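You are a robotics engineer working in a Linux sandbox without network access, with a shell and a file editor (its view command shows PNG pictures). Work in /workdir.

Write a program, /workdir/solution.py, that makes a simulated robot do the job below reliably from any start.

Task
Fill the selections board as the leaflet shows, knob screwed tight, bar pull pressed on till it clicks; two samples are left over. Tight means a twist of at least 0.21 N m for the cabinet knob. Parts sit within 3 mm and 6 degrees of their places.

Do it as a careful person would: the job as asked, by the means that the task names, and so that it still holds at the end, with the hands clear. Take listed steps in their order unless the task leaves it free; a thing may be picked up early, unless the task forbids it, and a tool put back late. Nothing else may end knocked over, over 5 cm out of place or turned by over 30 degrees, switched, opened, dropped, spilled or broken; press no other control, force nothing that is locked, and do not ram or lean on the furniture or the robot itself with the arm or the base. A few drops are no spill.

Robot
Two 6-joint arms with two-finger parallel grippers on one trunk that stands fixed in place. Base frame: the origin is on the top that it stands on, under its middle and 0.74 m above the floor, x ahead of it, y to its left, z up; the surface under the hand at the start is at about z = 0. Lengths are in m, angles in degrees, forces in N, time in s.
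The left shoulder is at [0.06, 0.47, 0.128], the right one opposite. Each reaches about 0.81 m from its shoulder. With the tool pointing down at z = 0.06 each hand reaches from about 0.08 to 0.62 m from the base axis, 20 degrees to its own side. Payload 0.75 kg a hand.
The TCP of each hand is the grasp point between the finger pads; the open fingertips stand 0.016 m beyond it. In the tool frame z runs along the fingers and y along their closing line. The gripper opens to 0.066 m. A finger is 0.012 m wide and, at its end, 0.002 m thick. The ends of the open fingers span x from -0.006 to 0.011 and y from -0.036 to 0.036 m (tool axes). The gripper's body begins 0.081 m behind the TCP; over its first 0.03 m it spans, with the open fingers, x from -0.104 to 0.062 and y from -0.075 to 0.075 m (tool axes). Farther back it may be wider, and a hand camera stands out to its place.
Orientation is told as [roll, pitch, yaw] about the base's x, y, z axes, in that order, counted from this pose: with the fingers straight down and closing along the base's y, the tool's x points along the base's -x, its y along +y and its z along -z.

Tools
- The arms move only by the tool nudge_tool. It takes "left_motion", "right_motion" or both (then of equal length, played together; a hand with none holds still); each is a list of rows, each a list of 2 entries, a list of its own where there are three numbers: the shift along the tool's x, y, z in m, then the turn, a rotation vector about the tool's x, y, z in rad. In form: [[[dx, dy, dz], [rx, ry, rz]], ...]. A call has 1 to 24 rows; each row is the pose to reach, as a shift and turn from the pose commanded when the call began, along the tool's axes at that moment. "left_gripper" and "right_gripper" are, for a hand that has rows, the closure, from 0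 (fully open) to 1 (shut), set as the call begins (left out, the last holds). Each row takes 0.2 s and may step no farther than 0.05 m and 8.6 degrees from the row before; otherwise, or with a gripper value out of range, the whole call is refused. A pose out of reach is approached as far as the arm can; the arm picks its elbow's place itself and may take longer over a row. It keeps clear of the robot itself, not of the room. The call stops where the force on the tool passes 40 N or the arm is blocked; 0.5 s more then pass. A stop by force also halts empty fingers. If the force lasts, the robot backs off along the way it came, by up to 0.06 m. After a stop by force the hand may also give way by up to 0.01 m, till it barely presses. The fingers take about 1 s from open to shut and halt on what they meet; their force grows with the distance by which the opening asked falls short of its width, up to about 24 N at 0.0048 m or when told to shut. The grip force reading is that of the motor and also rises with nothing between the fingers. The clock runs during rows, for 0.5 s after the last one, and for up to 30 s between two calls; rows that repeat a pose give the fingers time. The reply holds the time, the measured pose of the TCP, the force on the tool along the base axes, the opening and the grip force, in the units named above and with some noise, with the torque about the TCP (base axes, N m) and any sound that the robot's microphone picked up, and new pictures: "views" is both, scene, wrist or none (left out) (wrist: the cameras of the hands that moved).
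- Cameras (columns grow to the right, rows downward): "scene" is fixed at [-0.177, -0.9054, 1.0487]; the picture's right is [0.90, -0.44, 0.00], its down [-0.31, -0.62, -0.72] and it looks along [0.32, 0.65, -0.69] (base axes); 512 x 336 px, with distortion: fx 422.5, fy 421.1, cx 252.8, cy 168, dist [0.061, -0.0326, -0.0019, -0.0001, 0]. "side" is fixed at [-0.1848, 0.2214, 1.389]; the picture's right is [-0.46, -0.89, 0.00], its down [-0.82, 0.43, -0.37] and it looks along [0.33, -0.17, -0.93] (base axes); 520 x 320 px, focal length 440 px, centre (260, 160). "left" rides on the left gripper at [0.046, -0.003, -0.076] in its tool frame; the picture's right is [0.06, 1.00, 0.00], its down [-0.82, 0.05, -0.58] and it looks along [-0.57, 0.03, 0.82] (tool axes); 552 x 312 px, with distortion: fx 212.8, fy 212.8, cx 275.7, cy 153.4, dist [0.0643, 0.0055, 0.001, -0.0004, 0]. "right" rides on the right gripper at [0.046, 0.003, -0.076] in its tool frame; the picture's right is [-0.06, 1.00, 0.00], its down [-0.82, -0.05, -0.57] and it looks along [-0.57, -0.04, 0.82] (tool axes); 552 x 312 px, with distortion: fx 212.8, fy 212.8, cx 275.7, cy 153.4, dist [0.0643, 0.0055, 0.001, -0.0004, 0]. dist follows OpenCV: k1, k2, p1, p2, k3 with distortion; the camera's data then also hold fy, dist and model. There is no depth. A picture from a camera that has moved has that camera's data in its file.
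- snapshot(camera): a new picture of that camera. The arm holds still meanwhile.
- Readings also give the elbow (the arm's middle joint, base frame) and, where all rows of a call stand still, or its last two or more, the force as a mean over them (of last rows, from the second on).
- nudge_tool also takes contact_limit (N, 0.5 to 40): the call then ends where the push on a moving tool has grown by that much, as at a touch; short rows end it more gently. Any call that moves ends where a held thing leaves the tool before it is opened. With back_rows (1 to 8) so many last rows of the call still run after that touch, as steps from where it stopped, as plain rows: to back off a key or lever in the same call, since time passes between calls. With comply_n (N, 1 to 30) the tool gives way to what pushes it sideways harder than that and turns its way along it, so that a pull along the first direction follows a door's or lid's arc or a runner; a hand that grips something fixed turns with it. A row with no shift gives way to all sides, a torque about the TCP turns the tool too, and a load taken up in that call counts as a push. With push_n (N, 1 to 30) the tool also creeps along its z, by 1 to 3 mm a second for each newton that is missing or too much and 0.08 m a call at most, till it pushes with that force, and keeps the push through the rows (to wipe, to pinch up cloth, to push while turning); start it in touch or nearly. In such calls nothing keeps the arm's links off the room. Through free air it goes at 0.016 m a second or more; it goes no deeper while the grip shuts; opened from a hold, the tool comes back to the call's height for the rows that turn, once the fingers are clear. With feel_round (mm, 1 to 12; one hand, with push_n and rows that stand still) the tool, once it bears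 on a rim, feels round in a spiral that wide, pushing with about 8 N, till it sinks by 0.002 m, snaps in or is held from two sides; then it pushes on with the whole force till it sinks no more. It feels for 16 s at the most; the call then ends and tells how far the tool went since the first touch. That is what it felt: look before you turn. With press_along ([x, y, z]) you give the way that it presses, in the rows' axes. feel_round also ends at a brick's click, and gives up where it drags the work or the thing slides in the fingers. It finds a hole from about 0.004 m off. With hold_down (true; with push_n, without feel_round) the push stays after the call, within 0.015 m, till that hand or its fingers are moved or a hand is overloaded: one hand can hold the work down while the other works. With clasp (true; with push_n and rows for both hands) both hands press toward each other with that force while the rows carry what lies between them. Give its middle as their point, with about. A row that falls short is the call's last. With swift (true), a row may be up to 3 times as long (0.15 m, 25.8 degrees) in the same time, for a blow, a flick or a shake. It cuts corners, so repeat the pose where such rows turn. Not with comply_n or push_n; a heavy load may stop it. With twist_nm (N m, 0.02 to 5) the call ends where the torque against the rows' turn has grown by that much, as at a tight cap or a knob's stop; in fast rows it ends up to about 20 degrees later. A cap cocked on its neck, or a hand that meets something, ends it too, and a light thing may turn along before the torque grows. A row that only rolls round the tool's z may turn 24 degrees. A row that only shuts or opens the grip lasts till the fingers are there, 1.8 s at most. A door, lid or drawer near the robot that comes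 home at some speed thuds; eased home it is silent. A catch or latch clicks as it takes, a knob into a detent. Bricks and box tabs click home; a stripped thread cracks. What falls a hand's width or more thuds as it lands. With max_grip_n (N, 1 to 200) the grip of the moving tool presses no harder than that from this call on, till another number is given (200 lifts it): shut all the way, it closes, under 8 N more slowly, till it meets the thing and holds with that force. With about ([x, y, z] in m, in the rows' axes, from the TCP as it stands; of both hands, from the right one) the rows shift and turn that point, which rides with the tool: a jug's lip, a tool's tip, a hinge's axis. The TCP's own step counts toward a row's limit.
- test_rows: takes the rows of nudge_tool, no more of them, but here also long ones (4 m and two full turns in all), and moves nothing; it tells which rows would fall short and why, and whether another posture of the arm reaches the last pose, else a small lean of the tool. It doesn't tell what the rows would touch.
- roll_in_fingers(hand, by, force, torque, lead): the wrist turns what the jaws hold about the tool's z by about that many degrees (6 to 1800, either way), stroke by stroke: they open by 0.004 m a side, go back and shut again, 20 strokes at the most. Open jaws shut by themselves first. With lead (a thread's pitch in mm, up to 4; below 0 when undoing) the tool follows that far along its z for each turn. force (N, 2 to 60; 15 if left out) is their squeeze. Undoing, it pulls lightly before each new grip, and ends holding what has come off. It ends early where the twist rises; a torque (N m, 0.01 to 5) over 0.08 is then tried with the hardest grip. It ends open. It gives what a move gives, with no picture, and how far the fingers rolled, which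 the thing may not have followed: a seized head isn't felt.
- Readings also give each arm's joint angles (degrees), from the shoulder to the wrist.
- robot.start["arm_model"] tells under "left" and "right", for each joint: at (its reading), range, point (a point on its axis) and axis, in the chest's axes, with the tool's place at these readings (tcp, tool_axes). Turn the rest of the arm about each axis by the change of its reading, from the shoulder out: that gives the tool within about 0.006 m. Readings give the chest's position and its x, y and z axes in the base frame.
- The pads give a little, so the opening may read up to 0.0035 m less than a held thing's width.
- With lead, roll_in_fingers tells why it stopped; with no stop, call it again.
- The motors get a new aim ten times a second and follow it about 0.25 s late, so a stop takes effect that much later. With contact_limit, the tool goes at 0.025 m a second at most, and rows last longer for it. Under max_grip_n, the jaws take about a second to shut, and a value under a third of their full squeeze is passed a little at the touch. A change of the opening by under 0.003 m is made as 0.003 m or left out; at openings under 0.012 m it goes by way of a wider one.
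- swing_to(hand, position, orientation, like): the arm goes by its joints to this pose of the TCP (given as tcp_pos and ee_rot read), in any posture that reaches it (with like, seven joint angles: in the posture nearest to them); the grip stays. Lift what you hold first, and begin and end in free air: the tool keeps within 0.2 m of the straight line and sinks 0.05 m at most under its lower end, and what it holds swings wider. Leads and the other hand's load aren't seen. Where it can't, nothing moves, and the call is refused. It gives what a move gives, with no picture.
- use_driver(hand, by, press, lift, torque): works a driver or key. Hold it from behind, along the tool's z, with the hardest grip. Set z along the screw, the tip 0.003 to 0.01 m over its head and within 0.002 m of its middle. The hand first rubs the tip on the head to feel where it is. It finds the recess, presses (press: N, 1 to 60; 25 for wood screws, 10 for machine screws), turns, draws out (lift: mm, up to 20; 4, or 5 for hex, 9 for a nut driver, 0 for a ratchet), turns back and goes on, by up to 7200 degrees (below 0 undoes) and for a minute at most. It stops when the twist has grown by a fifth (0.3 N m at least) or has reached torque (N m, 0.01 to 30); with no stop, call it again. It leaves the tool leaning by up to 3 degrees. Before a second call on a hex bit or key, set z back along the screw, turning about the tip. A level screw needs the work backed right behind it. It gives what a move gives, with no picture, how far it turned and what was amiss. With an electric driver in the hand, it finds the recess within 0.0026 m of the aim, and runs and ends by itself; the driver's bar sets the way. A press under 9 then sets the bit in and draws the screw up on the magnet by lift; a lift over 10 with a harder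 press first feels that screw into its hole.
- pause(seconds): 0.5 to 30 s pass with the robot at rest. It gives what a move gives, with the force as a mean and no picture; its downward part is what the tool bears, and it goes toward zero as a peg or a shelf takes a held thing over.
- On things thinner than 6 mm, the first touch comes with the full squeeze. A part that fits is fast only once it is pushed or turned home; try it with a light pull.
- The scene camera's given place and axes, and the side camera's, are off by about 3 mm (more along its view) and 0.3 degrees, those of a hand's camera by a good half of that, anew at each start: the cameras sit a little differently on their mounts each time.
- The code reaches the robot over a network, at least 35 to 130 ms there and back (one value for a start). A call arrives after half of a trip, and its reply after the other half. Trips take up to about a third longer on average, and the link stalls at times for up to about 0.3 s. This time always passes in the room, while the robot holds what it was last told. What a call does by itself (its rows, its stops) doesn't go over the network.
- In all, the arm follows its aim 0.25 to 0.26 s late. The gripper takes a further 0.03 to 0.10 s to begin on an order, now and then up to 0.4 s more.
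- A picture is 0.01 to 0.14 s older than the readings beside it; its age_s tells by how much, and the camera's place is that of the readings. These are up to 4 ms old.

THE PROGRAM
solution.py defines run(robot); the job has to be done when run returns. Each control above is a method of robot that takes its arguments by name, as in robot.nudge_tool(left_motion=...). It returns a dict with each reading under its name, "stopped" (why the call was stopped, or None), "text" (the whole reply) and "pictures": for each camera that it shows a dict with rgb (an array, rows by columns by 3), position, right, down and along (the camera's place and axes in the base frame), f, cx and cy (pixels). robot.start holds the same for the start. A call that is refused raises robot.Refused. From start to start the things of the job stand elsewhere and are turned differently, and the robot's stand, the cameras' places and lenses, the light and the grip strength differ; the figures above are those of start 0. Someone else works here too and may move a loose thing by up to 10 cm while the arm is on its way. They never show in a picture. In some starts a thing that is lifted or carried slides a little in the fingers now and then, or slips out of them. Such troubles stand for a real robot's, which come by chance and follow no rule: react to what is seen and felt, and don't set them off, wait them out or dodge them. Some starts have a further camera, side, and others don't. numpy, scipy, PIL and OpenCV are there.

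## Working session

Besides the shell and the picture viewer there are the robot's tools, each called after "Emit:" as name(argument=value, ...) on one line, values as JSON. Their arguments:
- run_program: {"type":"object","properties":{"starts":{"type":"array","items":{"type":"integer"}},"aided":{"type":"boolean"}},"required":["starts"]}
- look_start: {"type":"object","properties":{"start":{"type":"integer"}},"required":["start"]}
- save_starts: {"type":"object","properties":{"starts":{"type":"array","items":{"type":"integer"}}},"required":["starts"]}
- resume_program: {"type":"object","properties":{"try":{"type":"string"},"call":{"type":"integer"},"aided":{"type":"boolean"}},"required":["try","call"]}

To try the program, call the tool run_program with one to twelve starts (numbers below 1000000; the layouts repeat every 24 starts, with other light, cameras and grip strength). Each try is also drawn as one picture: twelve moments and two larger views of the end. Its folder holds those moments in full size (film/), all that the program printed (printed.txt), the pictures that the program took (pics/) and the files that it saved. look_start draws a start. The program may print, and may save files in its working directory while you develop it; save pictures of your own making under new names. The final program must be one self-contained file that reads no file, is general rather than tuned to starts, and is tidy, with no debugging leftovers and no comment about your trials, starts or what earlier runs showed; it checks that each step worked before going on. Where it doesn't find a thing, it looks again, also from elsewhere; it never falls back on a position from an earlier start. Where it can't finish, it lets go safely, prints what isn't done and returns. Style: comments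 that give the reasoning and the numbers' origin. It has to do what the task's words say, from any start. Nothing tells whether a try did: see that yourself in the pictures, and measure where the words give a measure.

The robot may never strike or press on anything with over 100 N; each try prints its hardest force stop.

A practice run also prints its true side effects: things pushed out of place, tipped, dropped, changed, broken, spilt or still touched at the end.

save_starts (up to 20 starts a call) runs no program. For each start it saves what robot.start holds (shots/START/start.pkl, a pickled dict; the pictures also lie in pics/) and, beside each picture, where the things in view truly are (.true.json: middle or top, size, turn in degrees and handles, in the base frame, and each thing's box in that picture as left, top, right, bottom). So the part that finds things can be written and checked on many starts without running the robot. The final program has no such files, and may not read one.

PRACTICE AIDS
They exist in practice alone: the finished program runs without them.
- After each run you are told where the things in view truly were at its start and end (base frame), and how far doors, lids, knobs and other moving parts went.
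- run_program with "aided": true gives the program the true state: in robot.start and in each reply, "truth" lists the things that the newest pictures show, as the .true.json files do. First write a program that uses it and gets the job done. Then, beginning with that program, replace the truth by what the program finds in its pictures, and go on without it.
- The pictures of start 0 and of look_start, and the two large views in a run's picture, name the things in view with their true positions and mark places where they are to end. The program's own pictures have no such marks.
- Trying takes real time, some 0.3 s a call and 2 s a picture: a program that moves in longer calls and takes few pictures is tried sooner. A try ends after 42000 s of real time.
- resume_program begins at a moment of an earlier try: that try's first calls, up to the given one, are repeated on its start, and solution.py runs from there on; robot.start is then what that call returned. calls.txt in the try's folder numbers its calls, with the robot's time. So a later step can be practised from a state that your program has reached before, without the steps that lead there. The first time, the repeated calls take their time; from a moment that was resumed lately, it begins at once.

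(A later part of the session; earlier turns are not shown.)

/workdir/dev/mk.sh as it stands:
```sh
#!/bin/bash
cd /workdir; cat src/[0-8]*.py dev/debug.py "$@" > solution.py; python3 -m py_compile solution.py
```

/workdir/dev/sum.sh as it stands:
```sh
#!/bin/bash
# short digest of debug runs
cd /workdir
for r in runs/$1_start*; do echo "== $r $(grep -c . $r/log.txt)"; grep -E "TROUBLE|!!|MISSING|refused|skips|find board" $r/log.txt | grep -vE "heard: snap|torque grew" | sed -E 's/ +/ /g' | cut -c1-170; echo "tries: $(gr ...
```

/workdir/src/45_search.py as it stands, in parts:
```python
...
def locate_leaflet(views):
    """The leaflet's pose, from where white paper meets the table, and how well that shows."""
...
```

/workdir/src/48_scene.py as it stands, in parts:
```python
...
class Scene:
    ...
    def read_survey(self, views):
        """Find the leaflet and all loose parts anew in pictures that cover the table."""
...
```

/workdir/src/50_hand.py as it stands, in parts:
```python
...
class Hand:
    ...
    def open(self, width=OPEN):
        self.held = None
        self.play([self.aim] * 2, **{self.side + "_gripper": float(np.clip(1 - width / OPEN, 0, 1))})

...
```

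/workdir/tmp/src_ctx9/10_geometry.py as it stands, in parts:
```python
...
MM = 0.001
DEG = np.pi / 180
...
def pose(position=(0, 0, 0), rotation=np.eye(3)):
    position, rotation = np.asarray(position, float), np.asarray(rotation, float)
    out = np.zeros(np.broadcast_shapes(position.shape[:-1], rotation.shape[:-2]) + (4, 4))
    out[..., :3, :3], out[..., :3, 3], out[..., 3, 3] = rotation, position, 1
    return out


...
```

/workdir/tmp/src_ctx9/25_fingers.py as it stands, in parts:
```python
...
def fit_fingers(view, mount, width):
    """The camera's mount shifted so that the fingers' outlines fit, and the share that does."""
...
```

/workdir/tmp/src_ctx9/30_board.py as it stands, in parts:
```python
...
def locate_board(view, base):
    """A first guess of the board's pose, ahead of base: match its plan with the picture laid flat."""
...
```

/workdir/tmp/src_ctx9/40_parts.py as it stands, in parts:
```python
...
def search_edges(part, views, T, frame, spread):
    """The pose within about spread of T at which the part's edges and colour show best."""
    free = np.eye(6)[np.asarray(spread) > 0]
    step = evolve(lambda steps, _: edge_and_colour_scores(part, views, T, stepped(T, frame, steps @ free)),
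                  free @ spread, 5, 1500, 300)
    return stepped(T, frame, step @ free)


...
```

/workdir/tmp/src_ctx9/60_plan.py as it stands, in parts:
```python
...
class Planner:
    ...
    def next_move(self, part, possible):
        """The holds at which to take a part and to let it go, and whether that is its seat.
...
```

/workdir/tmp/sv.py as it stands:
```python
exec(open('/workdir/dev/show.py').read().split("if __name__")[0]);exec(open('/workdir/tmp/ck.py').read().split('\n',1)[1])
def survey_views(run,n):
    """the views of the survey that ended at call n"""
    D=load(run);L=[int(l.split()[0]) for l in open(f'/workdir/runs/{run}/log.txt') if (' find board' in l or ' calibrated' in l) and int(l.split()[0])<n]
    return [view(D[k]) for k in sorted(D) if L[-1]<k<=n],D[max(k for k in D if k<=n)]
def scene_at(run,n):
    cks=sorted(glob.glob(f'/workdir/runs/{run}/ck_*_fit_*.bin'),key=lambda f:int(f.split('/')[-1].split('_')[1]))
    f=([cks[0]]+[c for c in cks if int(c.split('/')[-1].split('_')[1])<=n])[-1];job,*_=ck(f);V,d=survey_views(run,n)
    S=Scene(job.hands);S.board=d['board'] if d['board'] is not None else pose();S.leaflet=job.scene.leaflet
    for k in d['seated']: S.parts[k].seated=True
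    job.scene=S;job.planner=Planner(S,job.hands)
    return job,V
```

```bash
cd /workdir && awk '$1>=185 && $1<=208' runs/035_start129/log.txt | cut -c1-130 | grep 'board\|held'; awk '$1>=186 && $1<=215' runs/035_start129/moves.txt | cut -c1-150; python3 dev/show.py 035_start129 187 190 193 195 201 208
```

```text
187   held [-0.6  0.3 -1.2 -0.2 -0.1  0.1] [0.86 0.86] [0.87 0.87]
190   held [-0.5  0.2 -1.2 -0.2  0.3  0. ] [0.73 0.73] [0.87 0.87]
190   board 4 [-0.2  0.1  0.3  0.1  0.  -0. ] 0.77
193   held [-1.   0.2  5.4 -0.1 -0.5  0.1] [0.59 0.72] [0.59 0.86]
193   board 1 [-0.   0.2  0.4  0.1  0.1 -0. ] 0.8
195   held [-2.4  0.1  4.1 -0.1 -6.1  0.3] [0.81 0.81] [0.85 0.83]
195   board 1 [-0.1  0.1  0.5  0.2  0.1 -0. ] 0.82
197   held [-2.7  0.1  4.4 -0.1 -6.5  0.4] [0.81 0.81] [0.9 0.9]
197   board 1 [-0.   0.1  0.4  0.2  0.1 -0. ] 0.79
199   held [-3.   0.1  4.3 -0.1 -7.7  0.3] [0.83 0.84] [0.9  0.79]
199   board 1 [ 0.1  0.3  0.4  0.2  0.1 -0. ] 0.81
201   held [-3.   0.2  4.4 -0.1 -7.3  0.4] [0.81 0.82] [0.94 0.77]
206   held [-3.3  0.2  4.6 -0.1 -8.   0.3] [0.83 0.84] [0.92 0.79]
206   board 1 [ 0.1  0.1  0.6  0.2  0.1 -0.1] 0.77
208   held [ -4.2   0.1   3.8  -0.1 -11.8   0.1] [0.87 0.76] [0.93 0.38]
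208   board 1 [ 0.1  0.2  0.5  0.2  0.1 -0. ] 0.81
186 283.2 nudge l 5 {} [0.0575, 0.1477, 0.0612] [-0.3, -0.2, -8.8] 0.044 []
189 287.8 nudge l 18 {} [0.324, -0.0183, 0.0716] [2.5, -3.3, 3.7] 0.044 []
191 291.9 nudge l 16 {} [0.321, -0.0181, 0.0495] [0.8, -2.3, 3.5] 0.044 []
192 295.8 nudge l 17 {} [0.3231, -0.0156, 0.0432] [5.9, -10.4, 4.6] 0.044 []
194 300.1 nudge l 17 {} [0.3231, -0.0162, 0.0546] [1.4, -2.1, 4.3] 0.044 []
196 304.6 nudge l 18 {} [0.3236, -0.0164, 0.0467] [4.4, -8.5, 1.9] 0.044 []
198 308.9 nudge l 17 {} [0.3237, -0.0171, 0.0459] [2.3, -5.2, 0.8] 0.044 []
200 313.2 nudge l 17 {} [0.3248, -0.0174, 0.0475] [10.3, -18.2, 9.9] 0.044 []
202 314.7 nudge l 3 {} [0.3247, -0.0174, 0.0475] [9.1, -16.5, 4.5] 0.044 []
203 315.8 nudge l 3 {} [0.3214, -0.016, 0.0476] [-6.5, 14.2, -3.6] 0.044 []
204 317.0 nudge l 3 {} [0.3226, -0.0176, 0.0543] [-11.6, 21.3, -2.4] 0.044 []
205 321.0 nudge l 17 {} [0.3227, -0.0169, 0.0421] [12.0, -22.9, 2.4] 0.044 []
207 325.3 nudge l 17 {} [0.3228, -0.0159, 0.0447] [11.1, -22.3, 0.3] 0.044 []
209 326.4 swing l 0 {'hand': 'left', 'position': [0.3230260149931726, -0.016948771524260036, 0.07370302430442059], 'orientation': [-0.5752648468939314
211 330.7 nudge l 18 {} [0.0588, 0.1454, 0.0733] [-0.1, -1.2, 2.9] 0.044 []
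212 334.4 nudge l 15 {} [0.0578, 0.1476, 0.0421] [0.2, -2.2, 4.5] 0.044 []
213 338.3 nudge l 17 {} [0.0571, 0.1453, 0.0468] [0.7, -2.6, 2.5] 0.044 []
214 342.1 nudge l 16 {} [0.0591, 0.1447, 0.0328] [1.1, 0.2, 10.6] 0.0444 []
215 343.3 nudge l 2 {'left_gripper': 0.045} [0.0574, 0.145, 0.0306] [1.0, -0.7, 4.7] 0.0633 []
```

View /workdir/tmp/a.png

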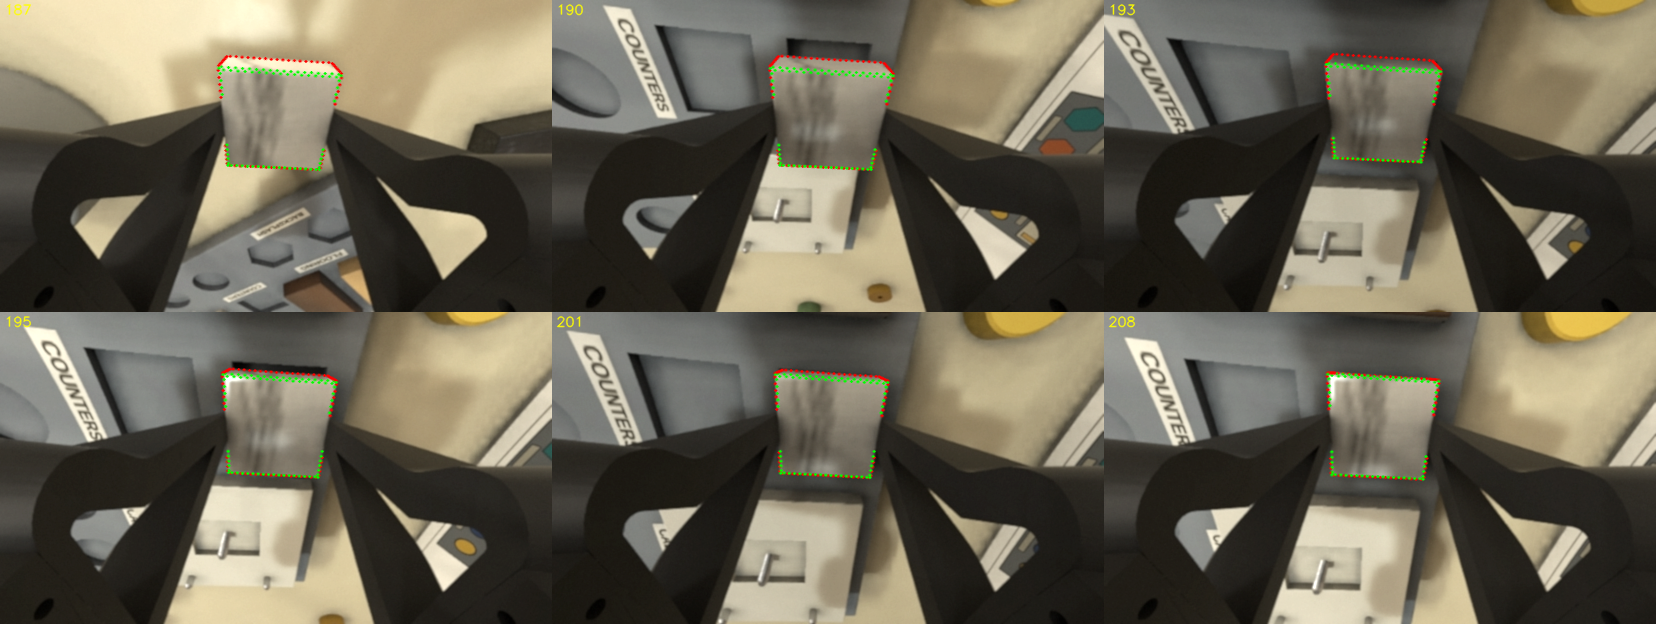

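```bash
cd /workdir && grep -l -i 'crack' runs/0*/moves.txt | head; grep -h -o "heard: [a-z ]*" runs/03[3-5]*/moves.txt | sort | uniq -c; dev/mk.sh; ls -la solution.py; df -h /workdir | tail -1
```

```text
     14 heard: snap
-rw-r--r-- 1 agent agent 115939 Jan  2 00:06 solution.py
/dev/vda        252G  5.9G   76G   8% /
```

Emit:
run_program(starts=[144,145,146,147,149,150,152,155,158,159,161,166])

```text
start 144: the program ran to its end; ended at 1425 s after 764 calls; force stops 0; side effects: none; picture: runs/036_start144/film.png
truly, at the start (base frame, m): oak flooring sample middle [0.467, 0.389, 0.01], turned 93.0 degrees; walnut flooring sample middle [0.329, 0.212, 0.01], turned -92.0 degrees; marble counter sample middle [0.243, 0.337, 0.01], turned 102.0 degrees; granite counter sample middle [0.221, 0.249, 0.01], turned 84.0 degrees; teal hexagon tile middle [0.299, -0.309, 0.009], turned -155.0 degrees; orange hexagon tile middle [0.193, -0.435, 0.009], turned -36.0 degrees; green paint puck middle [0.301, -0.422, 0.009], turned -17.0 degrees; blue paint puck middle [0.151, -0.107, 0.009], turned 67.0 degrees; yellow paint puck middle [0.096, -0.282, 0.009], turned 169.0 degrees; knob backplate middle [0.46, -0.318, 0.005], turned 104.0 degrees; cabinet knob middle [0.237, -0.226, 0.015], turned -81.0 degrees; bar pull middle [0.381, -0.417, 0.007], turned 0.0 degrees; pink paint puck middle [0.222, -0.31, 0.009], turned -90.0 degrees; selections board middle [0.305, -0.01, 0.023], turned -90.0 degrees; ash flooring sample middle [0.36, 0.3, 0.01], turned -90.0 degrees; selections leaflet middle [0.606, -0.007, 0.133], turned -87.0 degrees
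truly, at the end (base frame, m): oak flooring sample middle [0.345, 0.125, 0.022], turned 90.0 degrees; walnut flooring sample middle [0.344, 0.058, 0.022], turned -90.0 degrees; marble counter sample middle [0.377, -0.011, 0.022], turned 180.0 degrees; granite counter sample middle [0.313, -0.01, 0.022], turned 180.0 degrees; teal hexagon tile middle [0.237, 0.126, 0.021], turned 90.0 degrees; orange hexagon tile middle [0.237, 0.059, 0.021], turned 150.0 degrees; green paint puck middle [0.237, -0.022, 0.021], turned -33.0 degrees; blue paint puck middle [0.237, -0.082, 0.021], turned 115.0 degrees; yellow paint puck middle [0.237, -0.141, 0.021], turned -146.0 degrees; knob backplate middle [0.345, -0.104, 0.03], turned -156.0 degrees; cabinet knob middle [0.345, -0.105, 0.05], turned -19.0 degrees; bar pull middle [0.345, -0.156, 0.047], turned -90.0 degrees; ash flooring sample middle [0.36, 0.3, 0.01], turned -90.0 degrees; pink paint puck middle [0.222, -0.31, 0.009], turned -90.0 degrees
The board is filled.
calls 764 t 1424.5

start 145: the program ran to its end; ended at 1628 s after 895 calls; force stops 0; side effects: none; picture: runs/036_start145/film.png
truly, at the start (base frame, m): oak flooring sample middle [0.286, 0.391, 0.01], turned -102.0 degrees; walnut flooring sample middle [0.254, 0.169, 0.01], turned -73.0 degrees; marble counter sample middle [0.094, 0.326, 0.01], turned -19.0 degrees; granite counter sample middle [0.1, 0.228, 0.01], turned 3.0 degrees; teal hexagon tile middle [0.101, -0.34, 0.009], turned 1.0 degrees; orange hexagon tile middle [0.043, -0.108, 0.009], turned -94.0 degrees; green paint puck middle [0.259, -0.281, 0.009], turned -125.0 degrees; blue paint puck middle [0.231, -0.498, 0.009], turned -92.0 degrees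; yellow paint puck middle [0.538, -0.368, 0.009], turned 132.0 degrees; knob backplate middle [0.231, -0.569, 0.005], turned 161.0 degrees; cabinet knob middle [0.393, -0.301, 0.015], turned 91.0 degrees; bar pull middle [0.33, -0.397, 0.007], turned -66.0 degrees; selections leaflet middle [0.501, -0.002, 0.133], turned -85.0 degrees; selections board middle [0.255, -0.06, 0.023], turned -90.0 degrees; ash flooring sample middle [0.31, 0.25, 0.01], turned -90.0 degrees; pink paint puck middle [0.172, -0.36, 0.009], turned -90.0 degrees
truly, at the end (base frame, m): oak flooring sample middle [0.295, 0.075, 0.022], turned -90.0 degrees; walnut flooring sample middle [0.295, 0.008, 0.022], turned -90.0 degrees; marble counter sample middle [0.327, -0.06, 0.022], turned 180.0 degrees; granite counter sample middle [0.263, -0.061, 0.022], turned -90.0 degrees; teal hexagon tile middle [0.187, 0.075, 0.021], turned -90.0 degrees; orange hexagon tile middle [0.187, 0.008, 0.021], turned -90.0 degrees; green paint puck middle [0.187, -0.072, 0.021], turned 161.0 degrees; blue paint puck middle [0.187, -0.132, 0.021], turned 25.0 degrees; yellow paint puck middle [0.187, -0.192, 0.021], turned -105.0 degrees; knob backplate middle [0.295, -0.156, 0.03], turned -68.0 degrees; cabinet knob middle [0.295, -0.155, 0.049], turned -124.0 degrees; bar pull middle [0.295, -0.206, 0.047], turned -90.0 degrees; pink paint puck middle [0.172, -0.36, 0.009], turned -90.0 degrees; ash flooring sample middle [0.31, 0.25, 0.01], turned -90.0 degrees; selections board middle [0.255, -0.06, 0.023], turned -90.0 degrees; model cypress middle [0.412, 0.79, 0.047], turned -90.0 degrees
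walnut: the walnut has slipped out of the fingers
pull: the pull has slipped out of the fingers
The board is filled.
calls 895 t 1627.7

start 146: the program ran to its end; ended at 1492 s after 828 calls; force stops 0; side effects: none; picture: runs/036_start146/film.png
truly, at the start (base frame, m): oak flooring sample middle [0.518, 0.463, 0.01], turned -89.0 degrees; walnut flooring sample middle [0.344, 0.283, 0.01], turned -94.0 degrees; marble counter sample middle [0.229, 0.447, 0.01], turned -46.0 degrees; granite counter sample middle [0.218, 0.324, 0.01], turned -137.0 degrees; teal hexagon tile middle [0.109, -0.196, 0.009], turned 135.0 degrees; orange hexagon tile middle [0.316, -0.211, 0.009], turned 38.0 degrees; green paint puck middle [0.13, -0.298, 0.009], turned 146.0 degrees; blue paint puck middle [0.379, -0.332, 0.009], turned 71.0 degrees; yellow paint puck middle [0.574, -0.294, 0.009], turned 56.0 degrees; knob backplate middle [0.482, -0.439, 0.005], turned -18.0 degrees; cabinet knob middle [0.311, -0.33, 0.015], turned -19.0 degrees; bar pull middle [0.459, -0.25, 0.007], turned -71.0 degrees; selections leaflet middle [0.56, 0.072, 0.133], turned -83.0 degrees; ash flooring sample middle [0.36, 0.35, 0.01], turned -90.0 degrees; selections board middle [0.305, 0.04, 0.023], turned -90.0 degrees; pink paint puck middle [0.222, -0.26, 0.009], turned -90.0 degrees
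truly, at the end (base frame, m): oak flooring sample middle [0.345, 0.175, 0.022], turned -90.0 degrees; walnut flooring sample middle [0.345, 0.108, 0.022], turned 91.0 degrees; marble counter sample middle [0.377, 0.04, 0.022], turned 90.0 degrees; granite counter sample middle [0.313, 0.04, 0.022], turned -90.0 degrees; teal hexagon tile middle [0.237, 0.175, 0.021], turned -90.0 degrees; orange hexagon tile middle [0.237, 0.109, 0.021], turned -90.0 degrees; green paint puck middle [0.237, 0.028, 0.021], turned 70.0 degrees; blue paint puck middle [0.237, -0.031, 0.021], turned 116.0 degrees; yellow paint puck middle [0.237, -0.091, 0.021], turned -124.0 degrees; knob backplate middle [0.346, -0.055, 0.03], turned 66.0 degrees; cabinet knob middle [0.345, -0.055, 0.049], turned 73.0 degrees; bar pull middle [0.345, -0.106, 0.047], turned 90.0 degrees; ash flooring sample middle [0.36, 0.35, 0.01], turned -90.0 degrees; pink paint puck middle [0.222, -0.26, 0.009], turned -90.0 degrees; selections leaflet middle [0.56, 0.072, 0.133], turned -83.0 degrees
pull: the pull is not where it was
The board is filled.
calls 828 t 1492.1

start 147: the program ran to its end; ended at 1487 s after 813 calls; force stops 0; side effects: none; picture: runs/036_start147/film.png
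truly, at the start (base frame, m): oak flooring sample middle [0.315, 0.404, 0.01], turned 8.0 degrees; walnut flooring sample middle [0.267, 0.223, 0.01], turned -102.0 degrees; marble counter sample middle [0.213, 0.378, 0.01], turned -156.0 degrees; granite counter sample middle [0.046, 0.195, 0.01], turned 163.0 degrees; teal hexagon tile middle [0.355, -0.293, 0.009], turned 91.0 degrees; orange hexagon tile middle [0.481, -0.388, 0.009], turned 4.0 degrees; green paint puck middle [0.387, -0.385, 0.009], turned 30.0 degrees; blue paint puck middle [0.312, -0.437, 0.009], turned -15.0 degrees; yellow paint puck middle [0.473, 0.031, 0.009], turned -145.0 degrees; knob backplate middle [0.194, -0.413, 0.005], turned 147.0 degrees; cabinet knob middle [0.22, -0.227, 0.015], turned -136.0 degrees; bar pull middle [0.482, -0.292, 0.007], turned -113.0 degrees; selections board middle [0.305, -0.01, 0.023], turned -90.0 degrees; pink paint puck middle [0.222, -0.31, 0.009], turned -90.0 degrees; ash flooring sample middle [0.36, 0.3, 0.01], turned -90.0 degrees; selections leaflet middle [0.619, 0.037, 0.133], turned -88.0 degrees
truly, at the end (base frame, m): oak flooring sample middle [0.345, 0.124, 0.022], turned 90.0 degrees; walnut flooring sample middle [0.345, 0.058, 0.022], turned -90.0 degrees; marble counter sample middle [0.377, -0.011, 0.022], turned 0.0 degrees; granite counter sample middle [0.313, -0.01, 0.022], turned -90.0 degrees; teal hexagon tile middle [0.237, 0.125, 0.021], turned -31.0 degrees; orange hexagon tile middle [0.237, 0.058, 0.021], turned -30.0 degrees; green paint puck middle [0.237, -0.021, 0.021], turned 14.0 degrees; blue paint puck middle [0.237, -0.081, 0.021], turned 47.0 degrees; yellow paint puck middle [0.237, -0.142, 0.021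], turned 95.0 degrees; knob backplate middle [0.345, -0.105, 0.03], turned 105.0 degrees; cabinet knob middle [0.345, -0.105, 0.05], turned -70.0 degrees; bar pull middle [0.345, -0.156, 0.047], turned 90.0 degrees; ash flooring sample middle [0.36, 0.3, 0.01], turned -90.0 degrees; pink paint puck middle [0.222, -0.31, 0.009], turned -90.0 degrees; porch column middle [0.428, 0.795, 0.024], turned -90.0 degrees
granite: the granite is not where it was
The board is filled.
calls 813 t 1487.3

start 149: the program ran to its end; ended at 1456 s after 764 calls; force stops 0; side effects: none; picture: runs/036_start149/film.png
truly, at the start (base frame, m): oak flooring sample middle [0.505, 0.291, 0.01], turned -93.0 degrees; walnut flooring sample middle [0.344, 0.22, 0.01], turned -92.0 degrees; marble counter sample middle [0.273, 0.384, 0.01], turned -71.0 degrees; granite counter sample middle [0.115, 0.219, 0.01], turned 14.0 degrees; teal hexagon tile middle [0.548, -0.295, 0.009], turned -79.0 degrees; orange hexagon tile middle [0.449, -0.263, 0.009], turned 92.0 degrees; green paint puck middle [0.053, -0.219, 0.009], turned 26.0 degrees; blue paint puck middle [0.039, -0.108, 0.009], turned 42.0 degrees; yellow paint puck middle [0.136, -0.118, 0.009], turned -98.0 degrees; knob backplate middle [0.317, -0.278, 0.005], turned 19.0 degrees; cabinet knob middle [0.314, -0.339, 0.015], turned 151.0 degrees; bar pull middle [0.231, -0.487, 0.007], turned 145.0 degrees; ash flooring sample middle [0.36, 0.3, 0.01], turned -90.0 degrees; selections board middle [0.305, -0.01, 0.023], turned -90.0 degrees; pink paint puck middle [0.222, -0.31, 0.009], turned -90.0 degrees; selections leaflet middle [0.61, -0.003, 0.133], turned -92.0 degrees
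truly, at the end (base frame, m): oak flooring sample middle [0.345, 0.125, 0.022], turned 90.0 degrees; walnut flooring sample middle [0.345, 0.058, 0.022], turned -90.0 degrees; marble counter sample middle [0.377, -0.01, 0.022], turned 0.0 degrees; granite counter sample middle [0.313, -0.01, 0.022], turned 90.0 degrees; teal hexagon tile middle [0.237, 0.126, 0.021], turned -90.0 degrees; orange hexagon tile middle [0.237, 0.058, 0.021], turned -30.0 degrees; green paint puck middle [0.237, -0.021, 0.021], turned -64.0 degrees; blue paint puck middle [0.237, -0.081, 0.021], turned -139.0 degrees; yellow paint puck middle [0.237, -0.141, 0.021], turned -8.0 degrees; knob backplate middle [0.345, -0.105, 0.03], turned 64.0 degrees; cabinet knob middle [0.345, -0.105, 0.05], turned -99.0 degrees; bar pull middle [0.345, -0.156, 0.047], turned 90.0 degrees; ash flooring sample middle [0.36, 0.3, 0.01], turned -90.0 degrees; pink paint puck middle [0.222, -0.31, 0.009], turned -90.0 degrees; porch column middle [0.428, 0.795, 0.024], turned -90.0 degrees
The board is filled.
calls 764 t 1455.7

start 150: the program did not end by itself; ended at 123 s after 95 calls; force stops 0; side effects: none; picture: runs/036_start150/film.png
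truly, at the start (base frame, m): oak flooring sample middle [0.212, 0.329, 0.01], turned 22.0 degrees; walnut flooring sample middle [0.276, 0.226, 0.01], turned -95.0 degrees; marble counter sample middle [0.119, 0.296, 0.01], turned 169.0 degrees; granite counter sample middle [0.106, 0.184, 0.01], turned -69.0 degrees; teal hexagon tile middle [0.346, -0.296, 0.009], turned 153.0 degrees; orange hexagon tile middle [0.534, -0.374, 0.009], turned -77.0 degrees; green paint puck middle [0.526, -0.243, 0.009], turned 92.0 degrees; blue paint puck middle [0.155, -0.365, 0.009], turned -18.0 degrees; yellow paint puck middle [0.185, -0.239, 0.009], turned 114.0 degrees; knob backplate middle [0.232, -0.4, 0.005], turned 148.0 degrees; cabinet knob middle [0.094, -0.139, 0.015], turned -41.0 degrees; bar pull middle [0.426, -0.482, 0.007], turned -4.0 degrees; selections board middle [0.305, -0.01, 0.023], turned -90.0 degrees; selections leaflet middle [0.577, 0.07, 0.133], turned -77.0 degrees; pink paint puck middle [0.222, -0.31, 0.009], turned -90.0 degrees; ash flooring sample middle [0.36, 0.3, 0.01], turned -90.0 degrees
truly, at the end (base frame, m): oak flooring sample middle [0.212, 0.329, 0.01], turned 22.0 degrees; walnut flooring sample middle [0.276, 0.226, 0.01], turned -95.0 degrees; marble counter sample middle [0.119, 0.296, 0.01], turned 169.0 degrees; granite counter sample middle [0.106, 0.184, 0.01], turned -69.0 degrees; teal hexagon tile middle [0.346, -0.296, 0.009], turned 153.0 degrees; orange hexagon tile middle [0.534, -0.374, 0.009], turned -77.0 degrees; green paint puck middle [0.526, -0.243, 0.009], turned 92.0 degrees; blue paint puck middle [0.155, -0.365, 0.009], turned -18.0 degrees; yellow paint puck middle [0.185, -0.239, 0.009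], turned 114.0 degrees; knob backplate middle [0.232, -0.4, 0.005], turned 148.0 degrees; cabinet knob middle [0.094, -0.139, 0.015], turned -41.0 degrees; bar pull middle [0.426, -0.482, 0.007], turned -4.0 degrees; ash flooring sample middle [0.36, 0.3, 0.01], turned -90.0 degrees; pink paint puck middle [0.222, -0.31, 0.009], turned -90.0 degrees; selections board middle [0.305, -0.01, 0.023], turned -90.0 degrees; selections leaflet middle [0.577, 0.07, 0.133], turned -77.0 degrees

start 152: the program ran to its end; ended at 1633 s after 900 calls; force stops 0; side effects: none; picture: runs/036_start152/film.png
truly, at the start (base frame, m): oak flooring sample middle [0.439, 0.436, 0.01], turned -96.0 degrees; walnut flooring sample middle [0.424, 0.224, 0.01], turned -103.0 degrees; marble counter sample middle [0.241, 0.307, 0.01], turned 53.0 degrees; granite counter sample middle [0.131, 0.101, 0.01], turned -141.0 degrees; teal hexagon tile middle [0.425, -0.262, 0.009], turned 95.0 degrees; orange hexagon tile middle [0.262, -0.244, 0.009], turned 12.0 degrees; green paint puck middle [0.113, -0.053, 0.009], turned 146.0 degrees; blue paint puck middle [0.394, -0.372, 0.009], turned -33.0 degrees; yellow paint puck middle [0.463, -0.332, 0.009], turned -91.0 degrees; knob backplate middle [0.166, -0.355, 0.005], turned 12.0 degrees; cabinet knob middle [0.134, -0.255, 0.015], turned 91.0 degrees; bar pull middle [0.322, -0.468, 0.007], turned 52.0 degrees; ash flooring sample middle [0.36, 0.3, 0.01], turned -90.0 degrees; selections board middle [0.305, -0.01, 0.023], turned -90.0 degrees; selections leaflet middle [0.586, -0.068, 0.133], turned -85.0 degrees; pink paint puck middle [0.222, -0.31, 0.009], turned -90.0 degrees
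truly, at the end (base frame, m): oak flooring sample middle [0.344, 0.125, 0.022], turned -90.0 degrees; walnut flooring sample middle [0.345, 0.057, 0.022], turned -90.0 degrees; marble counter sample middle [0.377, -0.011, 0.022], turned 180.0 degrees; granite counter sample middle [0.313, -0.01, 0.022], turned -90.0 degrees; teal hexagon tile middle [0.237, 0.126, 0.021], turned 30.0 degrees; orange hexagon tile middle [0.237, 0.059, 0.021], turned -90.0 degrees; green paint puck middle [0.237, -0.022, 0.021], turned 161.0 degrees; blue paint puck middle [0.236, -0.082, 0.021], turned -2.0 degrees; yellow paint puck middle [0.237, -0.142, 0.021], turned 103.0 degrees; knob backplate middle [0.344, -0.105, 0.03], turned 57.0 degrees; cabinet knob middle [0.345, -0.105, 0.05], turned 157.0 degrees; bar pull middle [0.345, -0.156, 0.047], turned -90.0 degrees; ash flooring sample middle [0.36, 0.3, 0.01], turned -90.0 degrees; pink paint puck middle [0.222, -0.31, 0.009], turned -90.0 degrees
blue: the blue is not where it was
The board is filled.
calls 900 t 1633.0

start 155: the program ran to its end; ended at 1692 s after 888 calls; force stops 0; side effects: none; picture: runs/036_start155/film.png
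truly, at the start (base frame, m): oak flooring sample middle [0.224, 0.413, 0.01], turned 164.0 degrees; walnut flooring sample middle [0.4, 0.228, 0.01], turned 95.0 degrees; marble counter sample middle [0.071, 0.3, 0.01], turned -123.0 degrees; granite counter sample middle [0.187, 0.229, 0.01], turned 112.0 degrees; teal hexagon tile middle [0.455, -0.399, 0.009], turned 169.0 degrees; orange hexagon tile middle [0.279, -0.239, 0.009], turned -64.0 degrees; green paint puck middle [0.355, -0.45, 0.009], turned -30.0 degrees; blue paint puck middle [0.101, -0.23, 0.009], turned 13.0 degrees; yellow paint puck middle [0.498, -0.221, 0.009], turned 150.0 degrees; knob backplate middle [0.354, -0.337, 0.005], turned 11.0 degrees; cabinet knob middle [0.428, -0.482, 0.015], turned -7.0 degrees; bar pull middle [0.214, -0.412, 0.007], turned -5.0 degrees; selections board middle [0.305, -0.01, 0.023], turned -90.0 degrees; ash flooring sample middle [0.36, 0.3, 0.01], turned -90.0 degrees; pink paint puck middle [0.222, -0.31, 0.009], turned -90.0 degrees; selections leaflet middle [0.6, 0.079, 0.133], turned -84.0 degrees
truly, at the end (base frame, m): oak flooring sample middle [0.345, 0.125, 0.022], turned 90.0 degrees; walnut flooring sample middle [0.345, 0.058, 0.022], turned 90.0 degrees; marble counter sample middle [0.377, -0.011, 0.022], turned 90.0 degrees; granite counter sample middle [0.312, -0.01, 0.022], turned 180.0 degrees; teal hexagon tile middle [0.237, 0.125, 0.021], turned 90.0 degrees; orange hexagon tile middle [0.237, 0.059, 0.021], turned -150.0 degrees; green paint puck middle [0.237, -0.021, 0.021], turned -31.0 degrees; blue paint puck middle [0.237, -0.082, 0.021], turned -1.0 degrees; yellow paint puck middle [0.237, -0.141, 0.021], turned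 -30.0 degrees; knob backplate middle [0.344, -0.106, 0.03], turned 72.0 degrees; cabinet knob middle [0.345, -0.105, 0.05], turned 134.0 degrees; bar pull middle [0.345, -0.156, 0.047], turned -90.0 degrees; ash flooring sample middle [0.36, 0.3, 0.01], turned -90.0 degrees; pink paint puck middle [0.222, -0.31, 0.009], turned -90.0 degrees
granite: the granite is not where it was
The board is filled.
calls 888 t 1691.8

start 158: the program ran to its end; ended at 1374 s after 722 calls; force stops 0; side effects: none; picture: runs/036_start158/film.png
truly, at the start (base frame, m): oak flooring sample middle [0.279, 0.446, 0.01], turned -7.0 degrees; walnut flooring sample middle [0.356, 0.224, 0.01], turned -84.0 degrees; marble counter sample middle [0.067, 0.21, 0.01], turned 160.0 degrees; granite counter sample middle [0.209, 0.226, 0.01], turned 122.0 degrees; teal hexagon tile middle [0.111, -0.154, 0.009], turned -149.0 degrees; orange hexagon tile middle [0.297, -0.253, 0.009], turned 108.0 degrees; green paint puck middle [0.334, -0.319, 0.009], turned -1.0 degrees; blue paint puck middle [0.219, -0.243, 0.009], turned -145.0 degrees; yellow paint puck middle [0.112, -0.335, 0.009], turned 95.0 degrees; knob backplate middle [0.024, -0.092, 0.005], turned 145.0 degrees; cabinet knob middle [0.25, -0.495, 0.015], turned 157.0 degrees; bar pull middle [0.438, -0.265, 0.007], turned -39.0 degrees; selections board middle [0.305, -0.01, 0.023], turned -90.0 degrees; selections leaflet middle [0.608, -0.019, 0.133], turned -91.0 degrees; ash flooring sample middle [0.36, 0.3, 0.01], turned -90.0 degrees; pink paint puck middle [0.222, -0.31, 0.009], turned -90.0 degrees
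truly, at the end (base frame, m): oak flooring sample middle [0.345, 0.125, 0.022], turned 90.0 degrees; walnut flooring sample middle [0.345, 0.057, 0.022], turned -90.0 degrees; marble counter sample middle [0.377, -0.011, 0.022], turned 0.0 degrees; granite counter sample middle [0.313, -0.01, 0.022], turned 180.0 degrees; teal hexagon tile middle [0.237, 0.126, 0.021], turned 30.0 degrees; orange hexagon tile middle [0.237, 0.058, 0.021], turned 90.0 degrees; blue paint puck middle [0.237, -0.081, 0.021], turned -145.0 degrees; yellow paint puck middle [0.237, -0.141, 0.021], turned 147.0 degrees; knob backplate middle [0.344, -0.105, 0.03], turned -65.0 degrees; cabinet knob middle [0.345, -0.105, 0.05], turned -63.0 degrees; bar pull middle [0.345, -0.156, 0.047], turned -90.0 degrees; ash flooring sample middle [0.36, 0.3, 0.01], turned -90.0 degrees; pink paint puck middle [0.222, -0.31, 0.009], turned -90.0 degrees; porch column middle [0.428, 0.795, 0.024], turned -90.0 degrees
The board is filled.
calls 722 t 1374.4

start 159: the program ran to its end; ended at 1628 s after 869 calls; force stops 0; side effects: none; picture: runs/036_start159/film.png
truly, at the start (base frame, m): oak flooring sample middle [0.264, 0.475, 0.01], turned 63.0 degrees; walnut flooring sample middle [0.313, 0.284, 0.01], turned -89.0 degrees; marble counter sample middle [0.068, 0.239, 0.01], turned 19.0 degrees; granite counter sample middle [0.182, 0.307, 0.01], turned -65.0 degrees; teal hexagon tile middle [0.012, -0.155, 0.009], turned -51.0 degrees; orange hexagon tile middle [0.324, -0.187, 0.009], turned 100.0 degrees; green paint puck middle [0.417, -0.383, 0.009], turned -27.0 degrees; blue paint puck middle [0.074, -0.077, 0.009], turned 100.0 degrees; yellow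 paint puck middle [0.296, -0.258, 0.009], turned 62.0 degrees; knob backplate middle [0.264, -0.368, 0.005], turned -151.0 degrees; cabinet knob middle [0.477, -0.23, 0.015], turned -109.0 degrees; bar pull middle [0.19, -0.394, 0.007], turned -22.0 degrees; selections board middle [0.255, 0.04, 0.023], turned -90.0 degrees; selections leaflet middle [0.554, 0.039, 0.133], turned -90.0 degrees; ash flooring sample middle [0.31, 0.35, 0.01], turned -90.0 degrees; pink paint puck middle [0.172, -0.26, 0.009], turned -90.0 degrees
truly, at the end (base frame, m): oak flooring sample middle [0.295, 0.175, 0.022], turned 90.0 degrees; walnut flooring sample middle [0.295, 0.108, 0.022], turned -90.0 degrees; marble counter sample middle [0.327, 0.039, 0.022], turned 0.0 degrees; granite counter sample middle [0.262, 0.04, 0.022], turned 0.0 degrees; teal hexagon tile middle [0.187, 0.175, 0.021], turned 150.0 degrees; orange hexagon tile middle [0.187, 0.108, 0.021], turned -150.0 degrees; green paint puck middle [0.187, 0.029, 0.021], turned -36.0 degrees; blue paint puck middle [0.186, -0.032, 0.021], turned -111.0 degrees; yellow paint puck middle [0.187, -0.092, 0.021], turned 149.0 degrees; knob backplate middle [0.294, -0.056, 0.03], turned -91.0 degrees; cabinet knob middle [0.295, -0.055, 0.05], turned 150.0 degrees; bar pull middle [0.295, -0.106, 0.047], turned -90.0 degrees; ash flooring sample middle [0.31, 0.35, 0.01], turned -90.0 degrees; pink paint puck middle [0.172, -0.26, 0.009], turned -90.0 degrees
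teal: the teal has slipped out of the fingers
The board is filled.
calls 869 t 1627.6

start 161: the program ran to its end; ended at 1562 s after 802 calls; force stops 0; side effects: none; picture: runs/036_start161/film.png
truly, at the start (base frame, m): oak flooring sample middle [0.448, 0.443, 0.01], turned 77.0 degrees; walnut flooring sample middle [0.41, 0.202, 0.01], turned -172.0 degrees; marble counter sample middle [0.213, 0.425, 0.01], turned -101.0 degrees; granite counter sample middle [0.272, 0.273, 0.01], turned 138.0 degrees; teal hexagon tile middle [0.334, -0.408, 0.009], turned -47.0 degrees; orange hexagon tile middle [0.085, -0.01, 0.009], turned 2.0 degrees; green paint puck middle [0.074, -0.174, 0.009], turned 5.0 degrees; blue paint puck middle [0.129, -0.343, 0.009], turned -47.0 degrees; yellow paint puck middle [0.427, -0.09, 0.009], turned 90.0 degrees; knob backplate middle [0.206, -0.199, 0.005], turned 163.0 degrees; cabinet knob middle [0.083, -0.277, 0.015], turned -55.0 degrees; bar pull middle [0.346, -0.253, 0.007], turned 122.0 degrees; selections board middle [0.255, 0.04, 0.023], turned -90.0 degrees; ash flooring sample middle [0.31, 0.35, 0.01], turned -90.0 degrees; selections leaflet middle [0.568, 0.096, 0.133], turned -92.0 degrees; pink paint puck middle [0.172, -0.26, 0.009], turned -90.0 degrees
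truly, at the end (base frame, m): oak flooring sample middle [0.295, 0.175, 0.022], turned 90.0 degrees; walnut flooring sample middle [0.295, 0.108, 0.022], turned 90.0 degrees; marble counter sample middle [0.327, 0.04, 0.022], turned -180.0 degrees; granite counter sample middle [0.263, 0.04, 0.022], turned 180.0 degrees; teal hexagon tile middle [0.187, 0.175, 0.021], turned 151.0 degrees; orange hexagon tile middle [0.187, 0.108, 0.021], turned -150.0 degrees; green paint puck middle [0.187, 0.029, 0.021], turned -100.0 degrees; blue paint puck middle [0.187, -0.032, 0.021], turned -48.0 degrees; yellow paint puck middle [0.187, -0.092, 0.021], turned 46.0 degrees; knob backplate middle [0.294, -0.055, 0.03], turned -166.0 degrees; cabinet knob middle [0.295, -0.055, 0.05], turned 9.0 degrees; bar pull middle [0.295, -0.106, 0.047], turned -90.0 degrees; ash flooring sample middle [0.31, 0.35, 0.01], turned -90.0 degrees; pink paint puck middle [0.172, -0.26, 0.009], turned -90.0 degrees; selections leaflet middle [0.568, 0.096, 0.133], turned -92.0 degrees
The board is filled.
calls 802 t 1561.5

start 166: the program ran to its end; ended at 1397 s after 768 calls; force stops 0; side effects: none; picture: runs/036_start166/film.png
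truly, at the start (base frame, m): oak flooring sample middle [0.491, 0.298, 0.01], turned 87.0 degrees; walnut flooring sample middle [0.436, 0.162, 0.01], turned -95.0 degrees; marble counter sample middle [0.176, 0.356, 0.01], turned -96.0 degrees; granite counter sample middle [0.138, 0.143, 0.01], turned -27.0 degrees; teal hexagon tile middle [0.473, -0.086, 0.009], turned -179.0 degrees; orange hexagon tile middle [0.187, -0.484, 0.009], turned -25.0 degrees; green paint puck middle [0.033, -0.336, 0.009], turned -162.0 degrees; blue paint puck middle [0.326, -0.539, 0.009], turned 149.0 degrees; yellow paint puck middle [0.331, -0.439, 0.009], turned -130.0 degrees; knob backplate middle [0.443, -0.332, 0.005], turned 144.0 degrees; cabinet knob middle [0.115, -0.274, 0.015], turned -133.0 degrees; bar pull middle [0.421, -0.461, 0.007], turned 170.0 degrees; selections board middle [0.305, -0.06, 0.023], turned -90.0 degrees; ash flooring sample middle [0.36, 0.25, 0.01], turned -90.0 degrees; pink paint puck middle [0.222, -0.36, 0.009], turned -90.0 degrees; selections leaflet middle [0.621, -0.024, 0.133], turned -90.0 degrees
truly, at the end (base frame, m): oak flooring sample middle [0.345, 0.075, 0.022], turned 90.0 degrees; walnut flooring sample middle [0.345, 0.008, 0.022], turned -90.0 degrees; marble counter sample middle [0.377, -0.06, 0.022], turned 0.0 degrees; granite counter sample middle [0.313, -0.06, 0.022], turned 90.0 degrees; teal hexagon tile middle [0.237, 0.076, 0.021], turned -150.0 degrees; orange hexagon tile middle [0.237, 0.008, 0.021], turned -30.0 degrees; green paint puck middle [0.237, -0.072, 0.021], turned 107.0 degrees; blue paint puck middle [0.237, -0.132, 0.021], turned -136.0 degrees; yellow paint puck middle [0.237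, -0.191, 0.021], turned 5.0 degrees; knob backplate middle [0.346, -0.155, 0.03], turned -157.0 degrees; cabinet knob middle [0.345, -0.155, 0.05], turned -85.0 degrees; bar pull middle [0.345, -0.206, 0.047], turned -90.0 degrees; pink paint puck middle [0.222, -0.36, 0.009], turned -90.0 degrees; ash flooring sample middle [0.36, 0.25, 0.01], turned -90.0 degrees; porch column middle [0.428, 0.745, 0.024], turned -90.0 degrees; selections board middle [0.305, -0.06, 0.023], turned -90.0 degrees
The board is filled.
calls 768 t 1396.8
```

```bash
cd /workdir; ls -la runs/036_start150 | head -20; cat runs/036_start150/printed.txt | tail -20; tail -3 runs/036_start150/log.txt | cut -c1-300; tail -3 runs/036_start150/calls.txt; grep 'seated green' runs/036_start158/log.txt; dev/sum.sh 036
```

```text
total 1492
drwxr-xr-x   4 agent agent    4096 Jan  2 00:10 .
drwxr-xr-x 106 agent agent    4096 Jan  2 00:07 ..
-rw-r--r--   1 agent agent    1918 Jan  1  1970 calls.txt
drwxr-xr-x   2 agent agent    4096 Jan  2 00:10 film
-rw-r--r--   1 agent agent 1377411 Jan  1  1970 film.png
-rw-r--r--   1 agent agent     175 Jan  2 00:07 log.txt
-rw-r--r--   1 agent agent    3124 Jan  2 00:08 moves.txt
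drwxr-xr-x   2 agent agent    4096 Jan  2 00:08 pics
-rw-r--r--   1 agent agent       0 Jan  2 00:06 printed.txt
-rw-r--r--   1 agent agent  115939 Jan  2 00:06 solution.py
18 calibrated left [0.2  0.28 0.37 0.5  0.38 0.49 0.33 0.44] [-309.04    9.2     1.76]
35 calibrated right [0.4  0.36 0.55 0.35 0.3  0.34 0.37 0.24] [-299.63    9.33    3.36]
93 118.8 s test_rows
94 122.4 s nudge_tool
95 122.5 s snapshot
355 seated green [ 0.5 -0.1 -0.3  0.  -0.5 -0. ] 1.95 rise -0.1 
== runs/036_start144 582
tries: oak1 waln1 marb1 gran1 teal1 oran1 gree1 blue1 yell2 back1 knob1 pull1  takes: 13
twist n 21 0.37 0.35]
== runs/036_start145 566
148 !! nudge_tool ['stopped in row 5 (left hand): the held thing left the tool; the commanded pose is now the measured one']
148 TROUBLE the walnut has slipped out of the fingers 
157 find board [ 0.7 -0.3 -0.3 0.1 -0. 0. ] 0.9570405727923628
730 !! nudge_tool ["right hand out of reach, approached as far as the arm can: row 1 (row 1: the arm can't take that pose from this posture; short by 0.0 m and 3.0 degree
770 !! nudge_tool ['stopped in row 5 (right hand): the held thing left the tool; the commanded pose is now the measured one']
770 TROUBLE the pull has slipped out of the fingers 
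778 find board [ 0.3 -0.6 -0.5 0.1 0. -0.1] 0.9241706161137441
tries: oak1 waln1 marb1 gran1 teal1 oran1 gree1 blue1 yell1 back1 knob1 pull1  takes: 16
twist n 6 0.4 0.45]
== runs/036_start146 558
681 TROUBLE the pull is not where it was 
689 find board [ 0.6 -0.6 -0.1 0. 0. 0.1] 0.9957983193277311
tries: oak1 waln1 marb1 gran1 teal1 oran1 gree1 blue1 yell1 back1 knob1 pull1  takes: 14
twist n 18 0.35 0.37]
== runs/036_start147 538
216 TROUBLE the granite is not where it was 
224 find board [ 0.6 0.2 -0.1 0. -0. 0. ] 0.96875
tries: oak1 waln1 marb1 gran1 teal1 oran1 gree1 blue1 yell1 back1 knob1 pull1  takes: 13
twist n 13 0.38 0.35]
== runs/036_start149 551
tries: oak1 waln1 marb1 gran1 teal1 oran1 gree1 blue1 yell1 back1 knob1 pull1  takes: 14
twist n 19 0.4 0.41]
== runs/036_start150 2
tries:  takes: 0
== runs/036_start152 664
397 TROUBLE the blue is not where it was 
405 find board [ 0.4 -0.3 0.1 -0. 0. 0.2] 0.9595141700404858
tries: oak1 waln1 marb2 gran1 teal1 oran1 gree1 blue1 yell1 back1 knob1 pull2  takes: 14
twist n 25 0.4 0.43]
== runs/036_start155 613
274 TROUBLE the granite is not where it was 
282 find board [ 0.1 -0. 0. 0. 0. -0. ] 0.9840425531914894
tries: oak1 waln1 marb4 gran1 teal1 oran1 gree1 blue1 yell1 back1 knob1 pull1  takes: 13
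twist n 21 0.33 0.34]
== runs/036_start158 523
tries: oak1 waln1 marb1 gran1 teal1 oran1 gree1 blue1 yell1 back1 knob2 pull1  takes: 13
twist n 18 0.4 ]
== runs/036_start159 594
282 !! nudge_tool ['stopped in row 1 (left hand): the held thing left the tool; the commanded pose is now the measured one']
282 TROUBLE the teal has slipped out of the fingers 
290 find board [-0. 0. -0.2 0. 0. 0. ] 0.9567901234567902
tries: oak1 waln1 marb1 gran1 teal1 oran1 gree1 blue1 yell1 back1 knob1 pull2  takes: 15
twist n 17 0.37 0.37]
== runs/036_start161 612
tries: oak1 waln1 marb1 gran1 teal1 oran1 gree1 blue1 yell2 back1 knob1 pull1  takes: 15
twist n 13 0.37 0.39]
== runs/036_start166 568
300 refused orange 0 10 4
tries: oak1 waln1 marb1 gran1 teal1 oran1 gree1 blue1 yell1 back1 knob1 pull1  takes: 14
twist n 28 0.35 0.41]
```

```bash
cd /workdir && cat > tmp/mem.py <<'E'
import resource,tracemalloc
exec(open('/workdir/tmp/sv.py').read())
def rss(t):
    c,p=tracemalloc.get_traced_memory();print(t,'maxrss',resource.getrusage(resource.RUSAGE_SELF).ru_maxrss//1024,'now',c>>20,'peak',p>>20,round(time.time()-t0,1),flush=True);tracemalloc.reset_peak()
tracemalloc.start();t0=time.time();rss('start')
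job,V=scene_at('036_start144',95);S=job.scene;rss('views')
locate_leaflet(V);rss('leaflet')
S.read_survey(V);rss('survey')
print({k:round(p.score,2) for k,p in S.parts.items()})
v=V[0];locate_board(v,pose());rss('locate board')
del V
for k in('oak','teal','green','knob','pull'):
    job.planner.next_move(S.parts[k],lambda h:True);rss('plan '+k)
for k in('oak','knob','pull'):
    p=S.parts[k];T=v.pose@pose([0,0,0.1]);search_edges(p,[v],T,T,np.array([2*MM,0,2*MM,0,3*DEG,0]));rss('search '+k)
fit_fingers(v,job.hands[0].camera_read,0.066);rss('fingers')
E
python3 tmp/mem.py; grep -n 'chances\b\|chances\[' src/*.py | cut -c1-170; sed -n 75,144p src/20_camera.py
```

```text
start maxrss 85 now 0 peak 0 0.0
views maxrss 342 now 228 peak 245 1.8
leaflet maxrss 368 now 228 peak 265 2.7
survey maxrss 383 now 228 peak 281 20.6
{'oak': np.float64(1.83), 'walnut': np.float64(1.91), 'ash': np.float64(1.48), 'marble': np.float64(1.83), 'granite': np.float64(1.61), 'teal': np.float64(1.76), 'orange': np.float64(1.75), 'green': np.float64(1.97), 'blue': np.float64(1.99), 'yellow': np.float64(1.64), 'pink': np.float64(1.89), 'backplate': np.float64(1.97), 'knob': np.float64(1.54), 'pull': np.float64(1.91)}
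locate board maxrss 383 now 228 peak 235 20.6
plan oak maxrss 383 now 16 peak 228 21.3
plan teal maxrss 383 now 16 peak 18 22.1
plan green maxrss 383 now 16 peak 18 23.1
plan knob maxrss 383 now 16 peak 18 23.8
plan pull maxrss 383 now 16 peak 18 25.0
search oak maxrss 383 now 16 peak 47 25.1
search knob maxrss 383 now 16 peak 25 25.2
search pull maxrss 383 now 16 peak 49 25.3
fingers maxrss 383 now 16 peak 18 25.3
src/40_parts.py:50:    view.chances = {name: (fit + sum(share * fits[kin] for kin, share in passes_for.get(name, {}).items()))
src/40_parts.py:215:                sums[k] += (sample(view.chances[part.colour], uv) * clear).sum(axis=1)
src/45_search.py:29:    papers = [view.chances["marble"] + view.chances["ash"] for view in views]
src/45_search.py:69:            sums[colour] = sums[colour] + weight * sample(view.chances[colour], uv)
src/48_scene.py:74:        chances = plan_maps(views, {part.colour for part in loose} | {"table"}, support + 16 * MM)
src/48_scene.py:81:                for at, yaw in plan_matches(part, rest, chances[part.colour], free, 5):
src/48_scene.py:90:        self.map_table(chances["table"])

    @staticmethod
    def joined(parts):
        return Edges(*(np.concatenate([getattr(part, name) for part in parts])
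                       for name in ("points", "tangents", "outward", "labels")))


def rectangle(length, width):
    return np.array([[-1, -1], [1, -1], [1, 1], [-1, 1]]) * [length / 2, width / 2]


def regular(across, corners):
    """A regular polygon, anticlockwise, with one flat facing x."""
    angles = (np.arange(corners) + 0.5) * 2 * np.pi / corners
    return across / 2 / np.cos(np.pi / corners) * np.c_[np.cos(angles), np.sin(angles)]


def rim(polygon, z, spacing, side=1, label=0):
    """Edges round a level polygon; side -1 makes them face inward."""
    parts = []
    for a, b in zip(polygon, np.roll(polygon, -1, axis=0)):
        length = np.linalg.norm(b - a)
        count = max(1, int(length / spacing))
        tangent = np.r_[(b - a) / length, 0]
        along = (np.arange(count) + 0.5) / count * length
        parts.append(Edges(np.r_[a, z] + along[:, None] * tangent, tangent,
                           side * np.cross(tangent, UP), label))
    return Edges.joined(parts)


def profiles(image, uv, normal, reach):
    """The image across each edge point, every quarter pixel, averaged along the edge."""
    steps = np.arange(-reach - 0.75, reach + 0.76, 0.25)
    line = uv[:, None] + steps[None, :, None] * normal[:, None]
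    along = (normal[:, ::-1] * [1, -1])[:, None]
    values = sum(sample(image, line + k * along) for k in (-1, 0, 1)) / 3
    return steps[3:-3], values[:, 6:] - values[:, :-6]


def nearest_peak(steps, strength, reach):
    """Offset and height of the best peak in each row, near ones preferred."""
    middle = strength[:, 1:-1]
    peak = (middle >= strength[:, :-2]) & (middle > strength[:, 2:])
    best = np.argmax(np.where(peak, middle * np.exp(-0.6 * (steps[1:-1] / reach) ** 2), -9), axis=1)
    rows = np.arange(len(best))
    a, b, c = (strength[rows, best + k] for k in range(3))
    fraction = np.clip(0.5 * (a - c) / np.minimum(a - 2 * b + c, -1e-9), -1, 1)
    return steps[best + 1] + 0.25 * fraction, np.where(peak[rows, best], b, 0)


def slopes(function, size):
    """Value and Jacobian at zero of a function that takes a stack of steps."""
    values = function(np.vstack([np.zeros(size), 1e-6 * np.eye(size)]))
    return values[0], (values[1:] - values[0]).T / 1e-6


def evolve(score, spread, rounds, first=3000, later=600):
    """Population search for the step with the best score(steps, round)."""
    random = np.random.default_rng(0)
    steps = random.normal(size=(first, len(spread))) * spread
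    steps[0] = 0
    for number in range(rounds):
        prior = 0.003 * ((steps / spread) ** 2).sum(axis=1)
        elite = steps[np.argsort(prior - score(steps, number))[:40]]
        a, b, c = elite[random.integers(len(elite), size=(3, later))]
        noise = random.normal(size=a.shape) * spread * 0.05 * 0.8**number
        steps = np.vstack([elite, a + 0.45 * (b - c) + noise])
    return elite[0]
```

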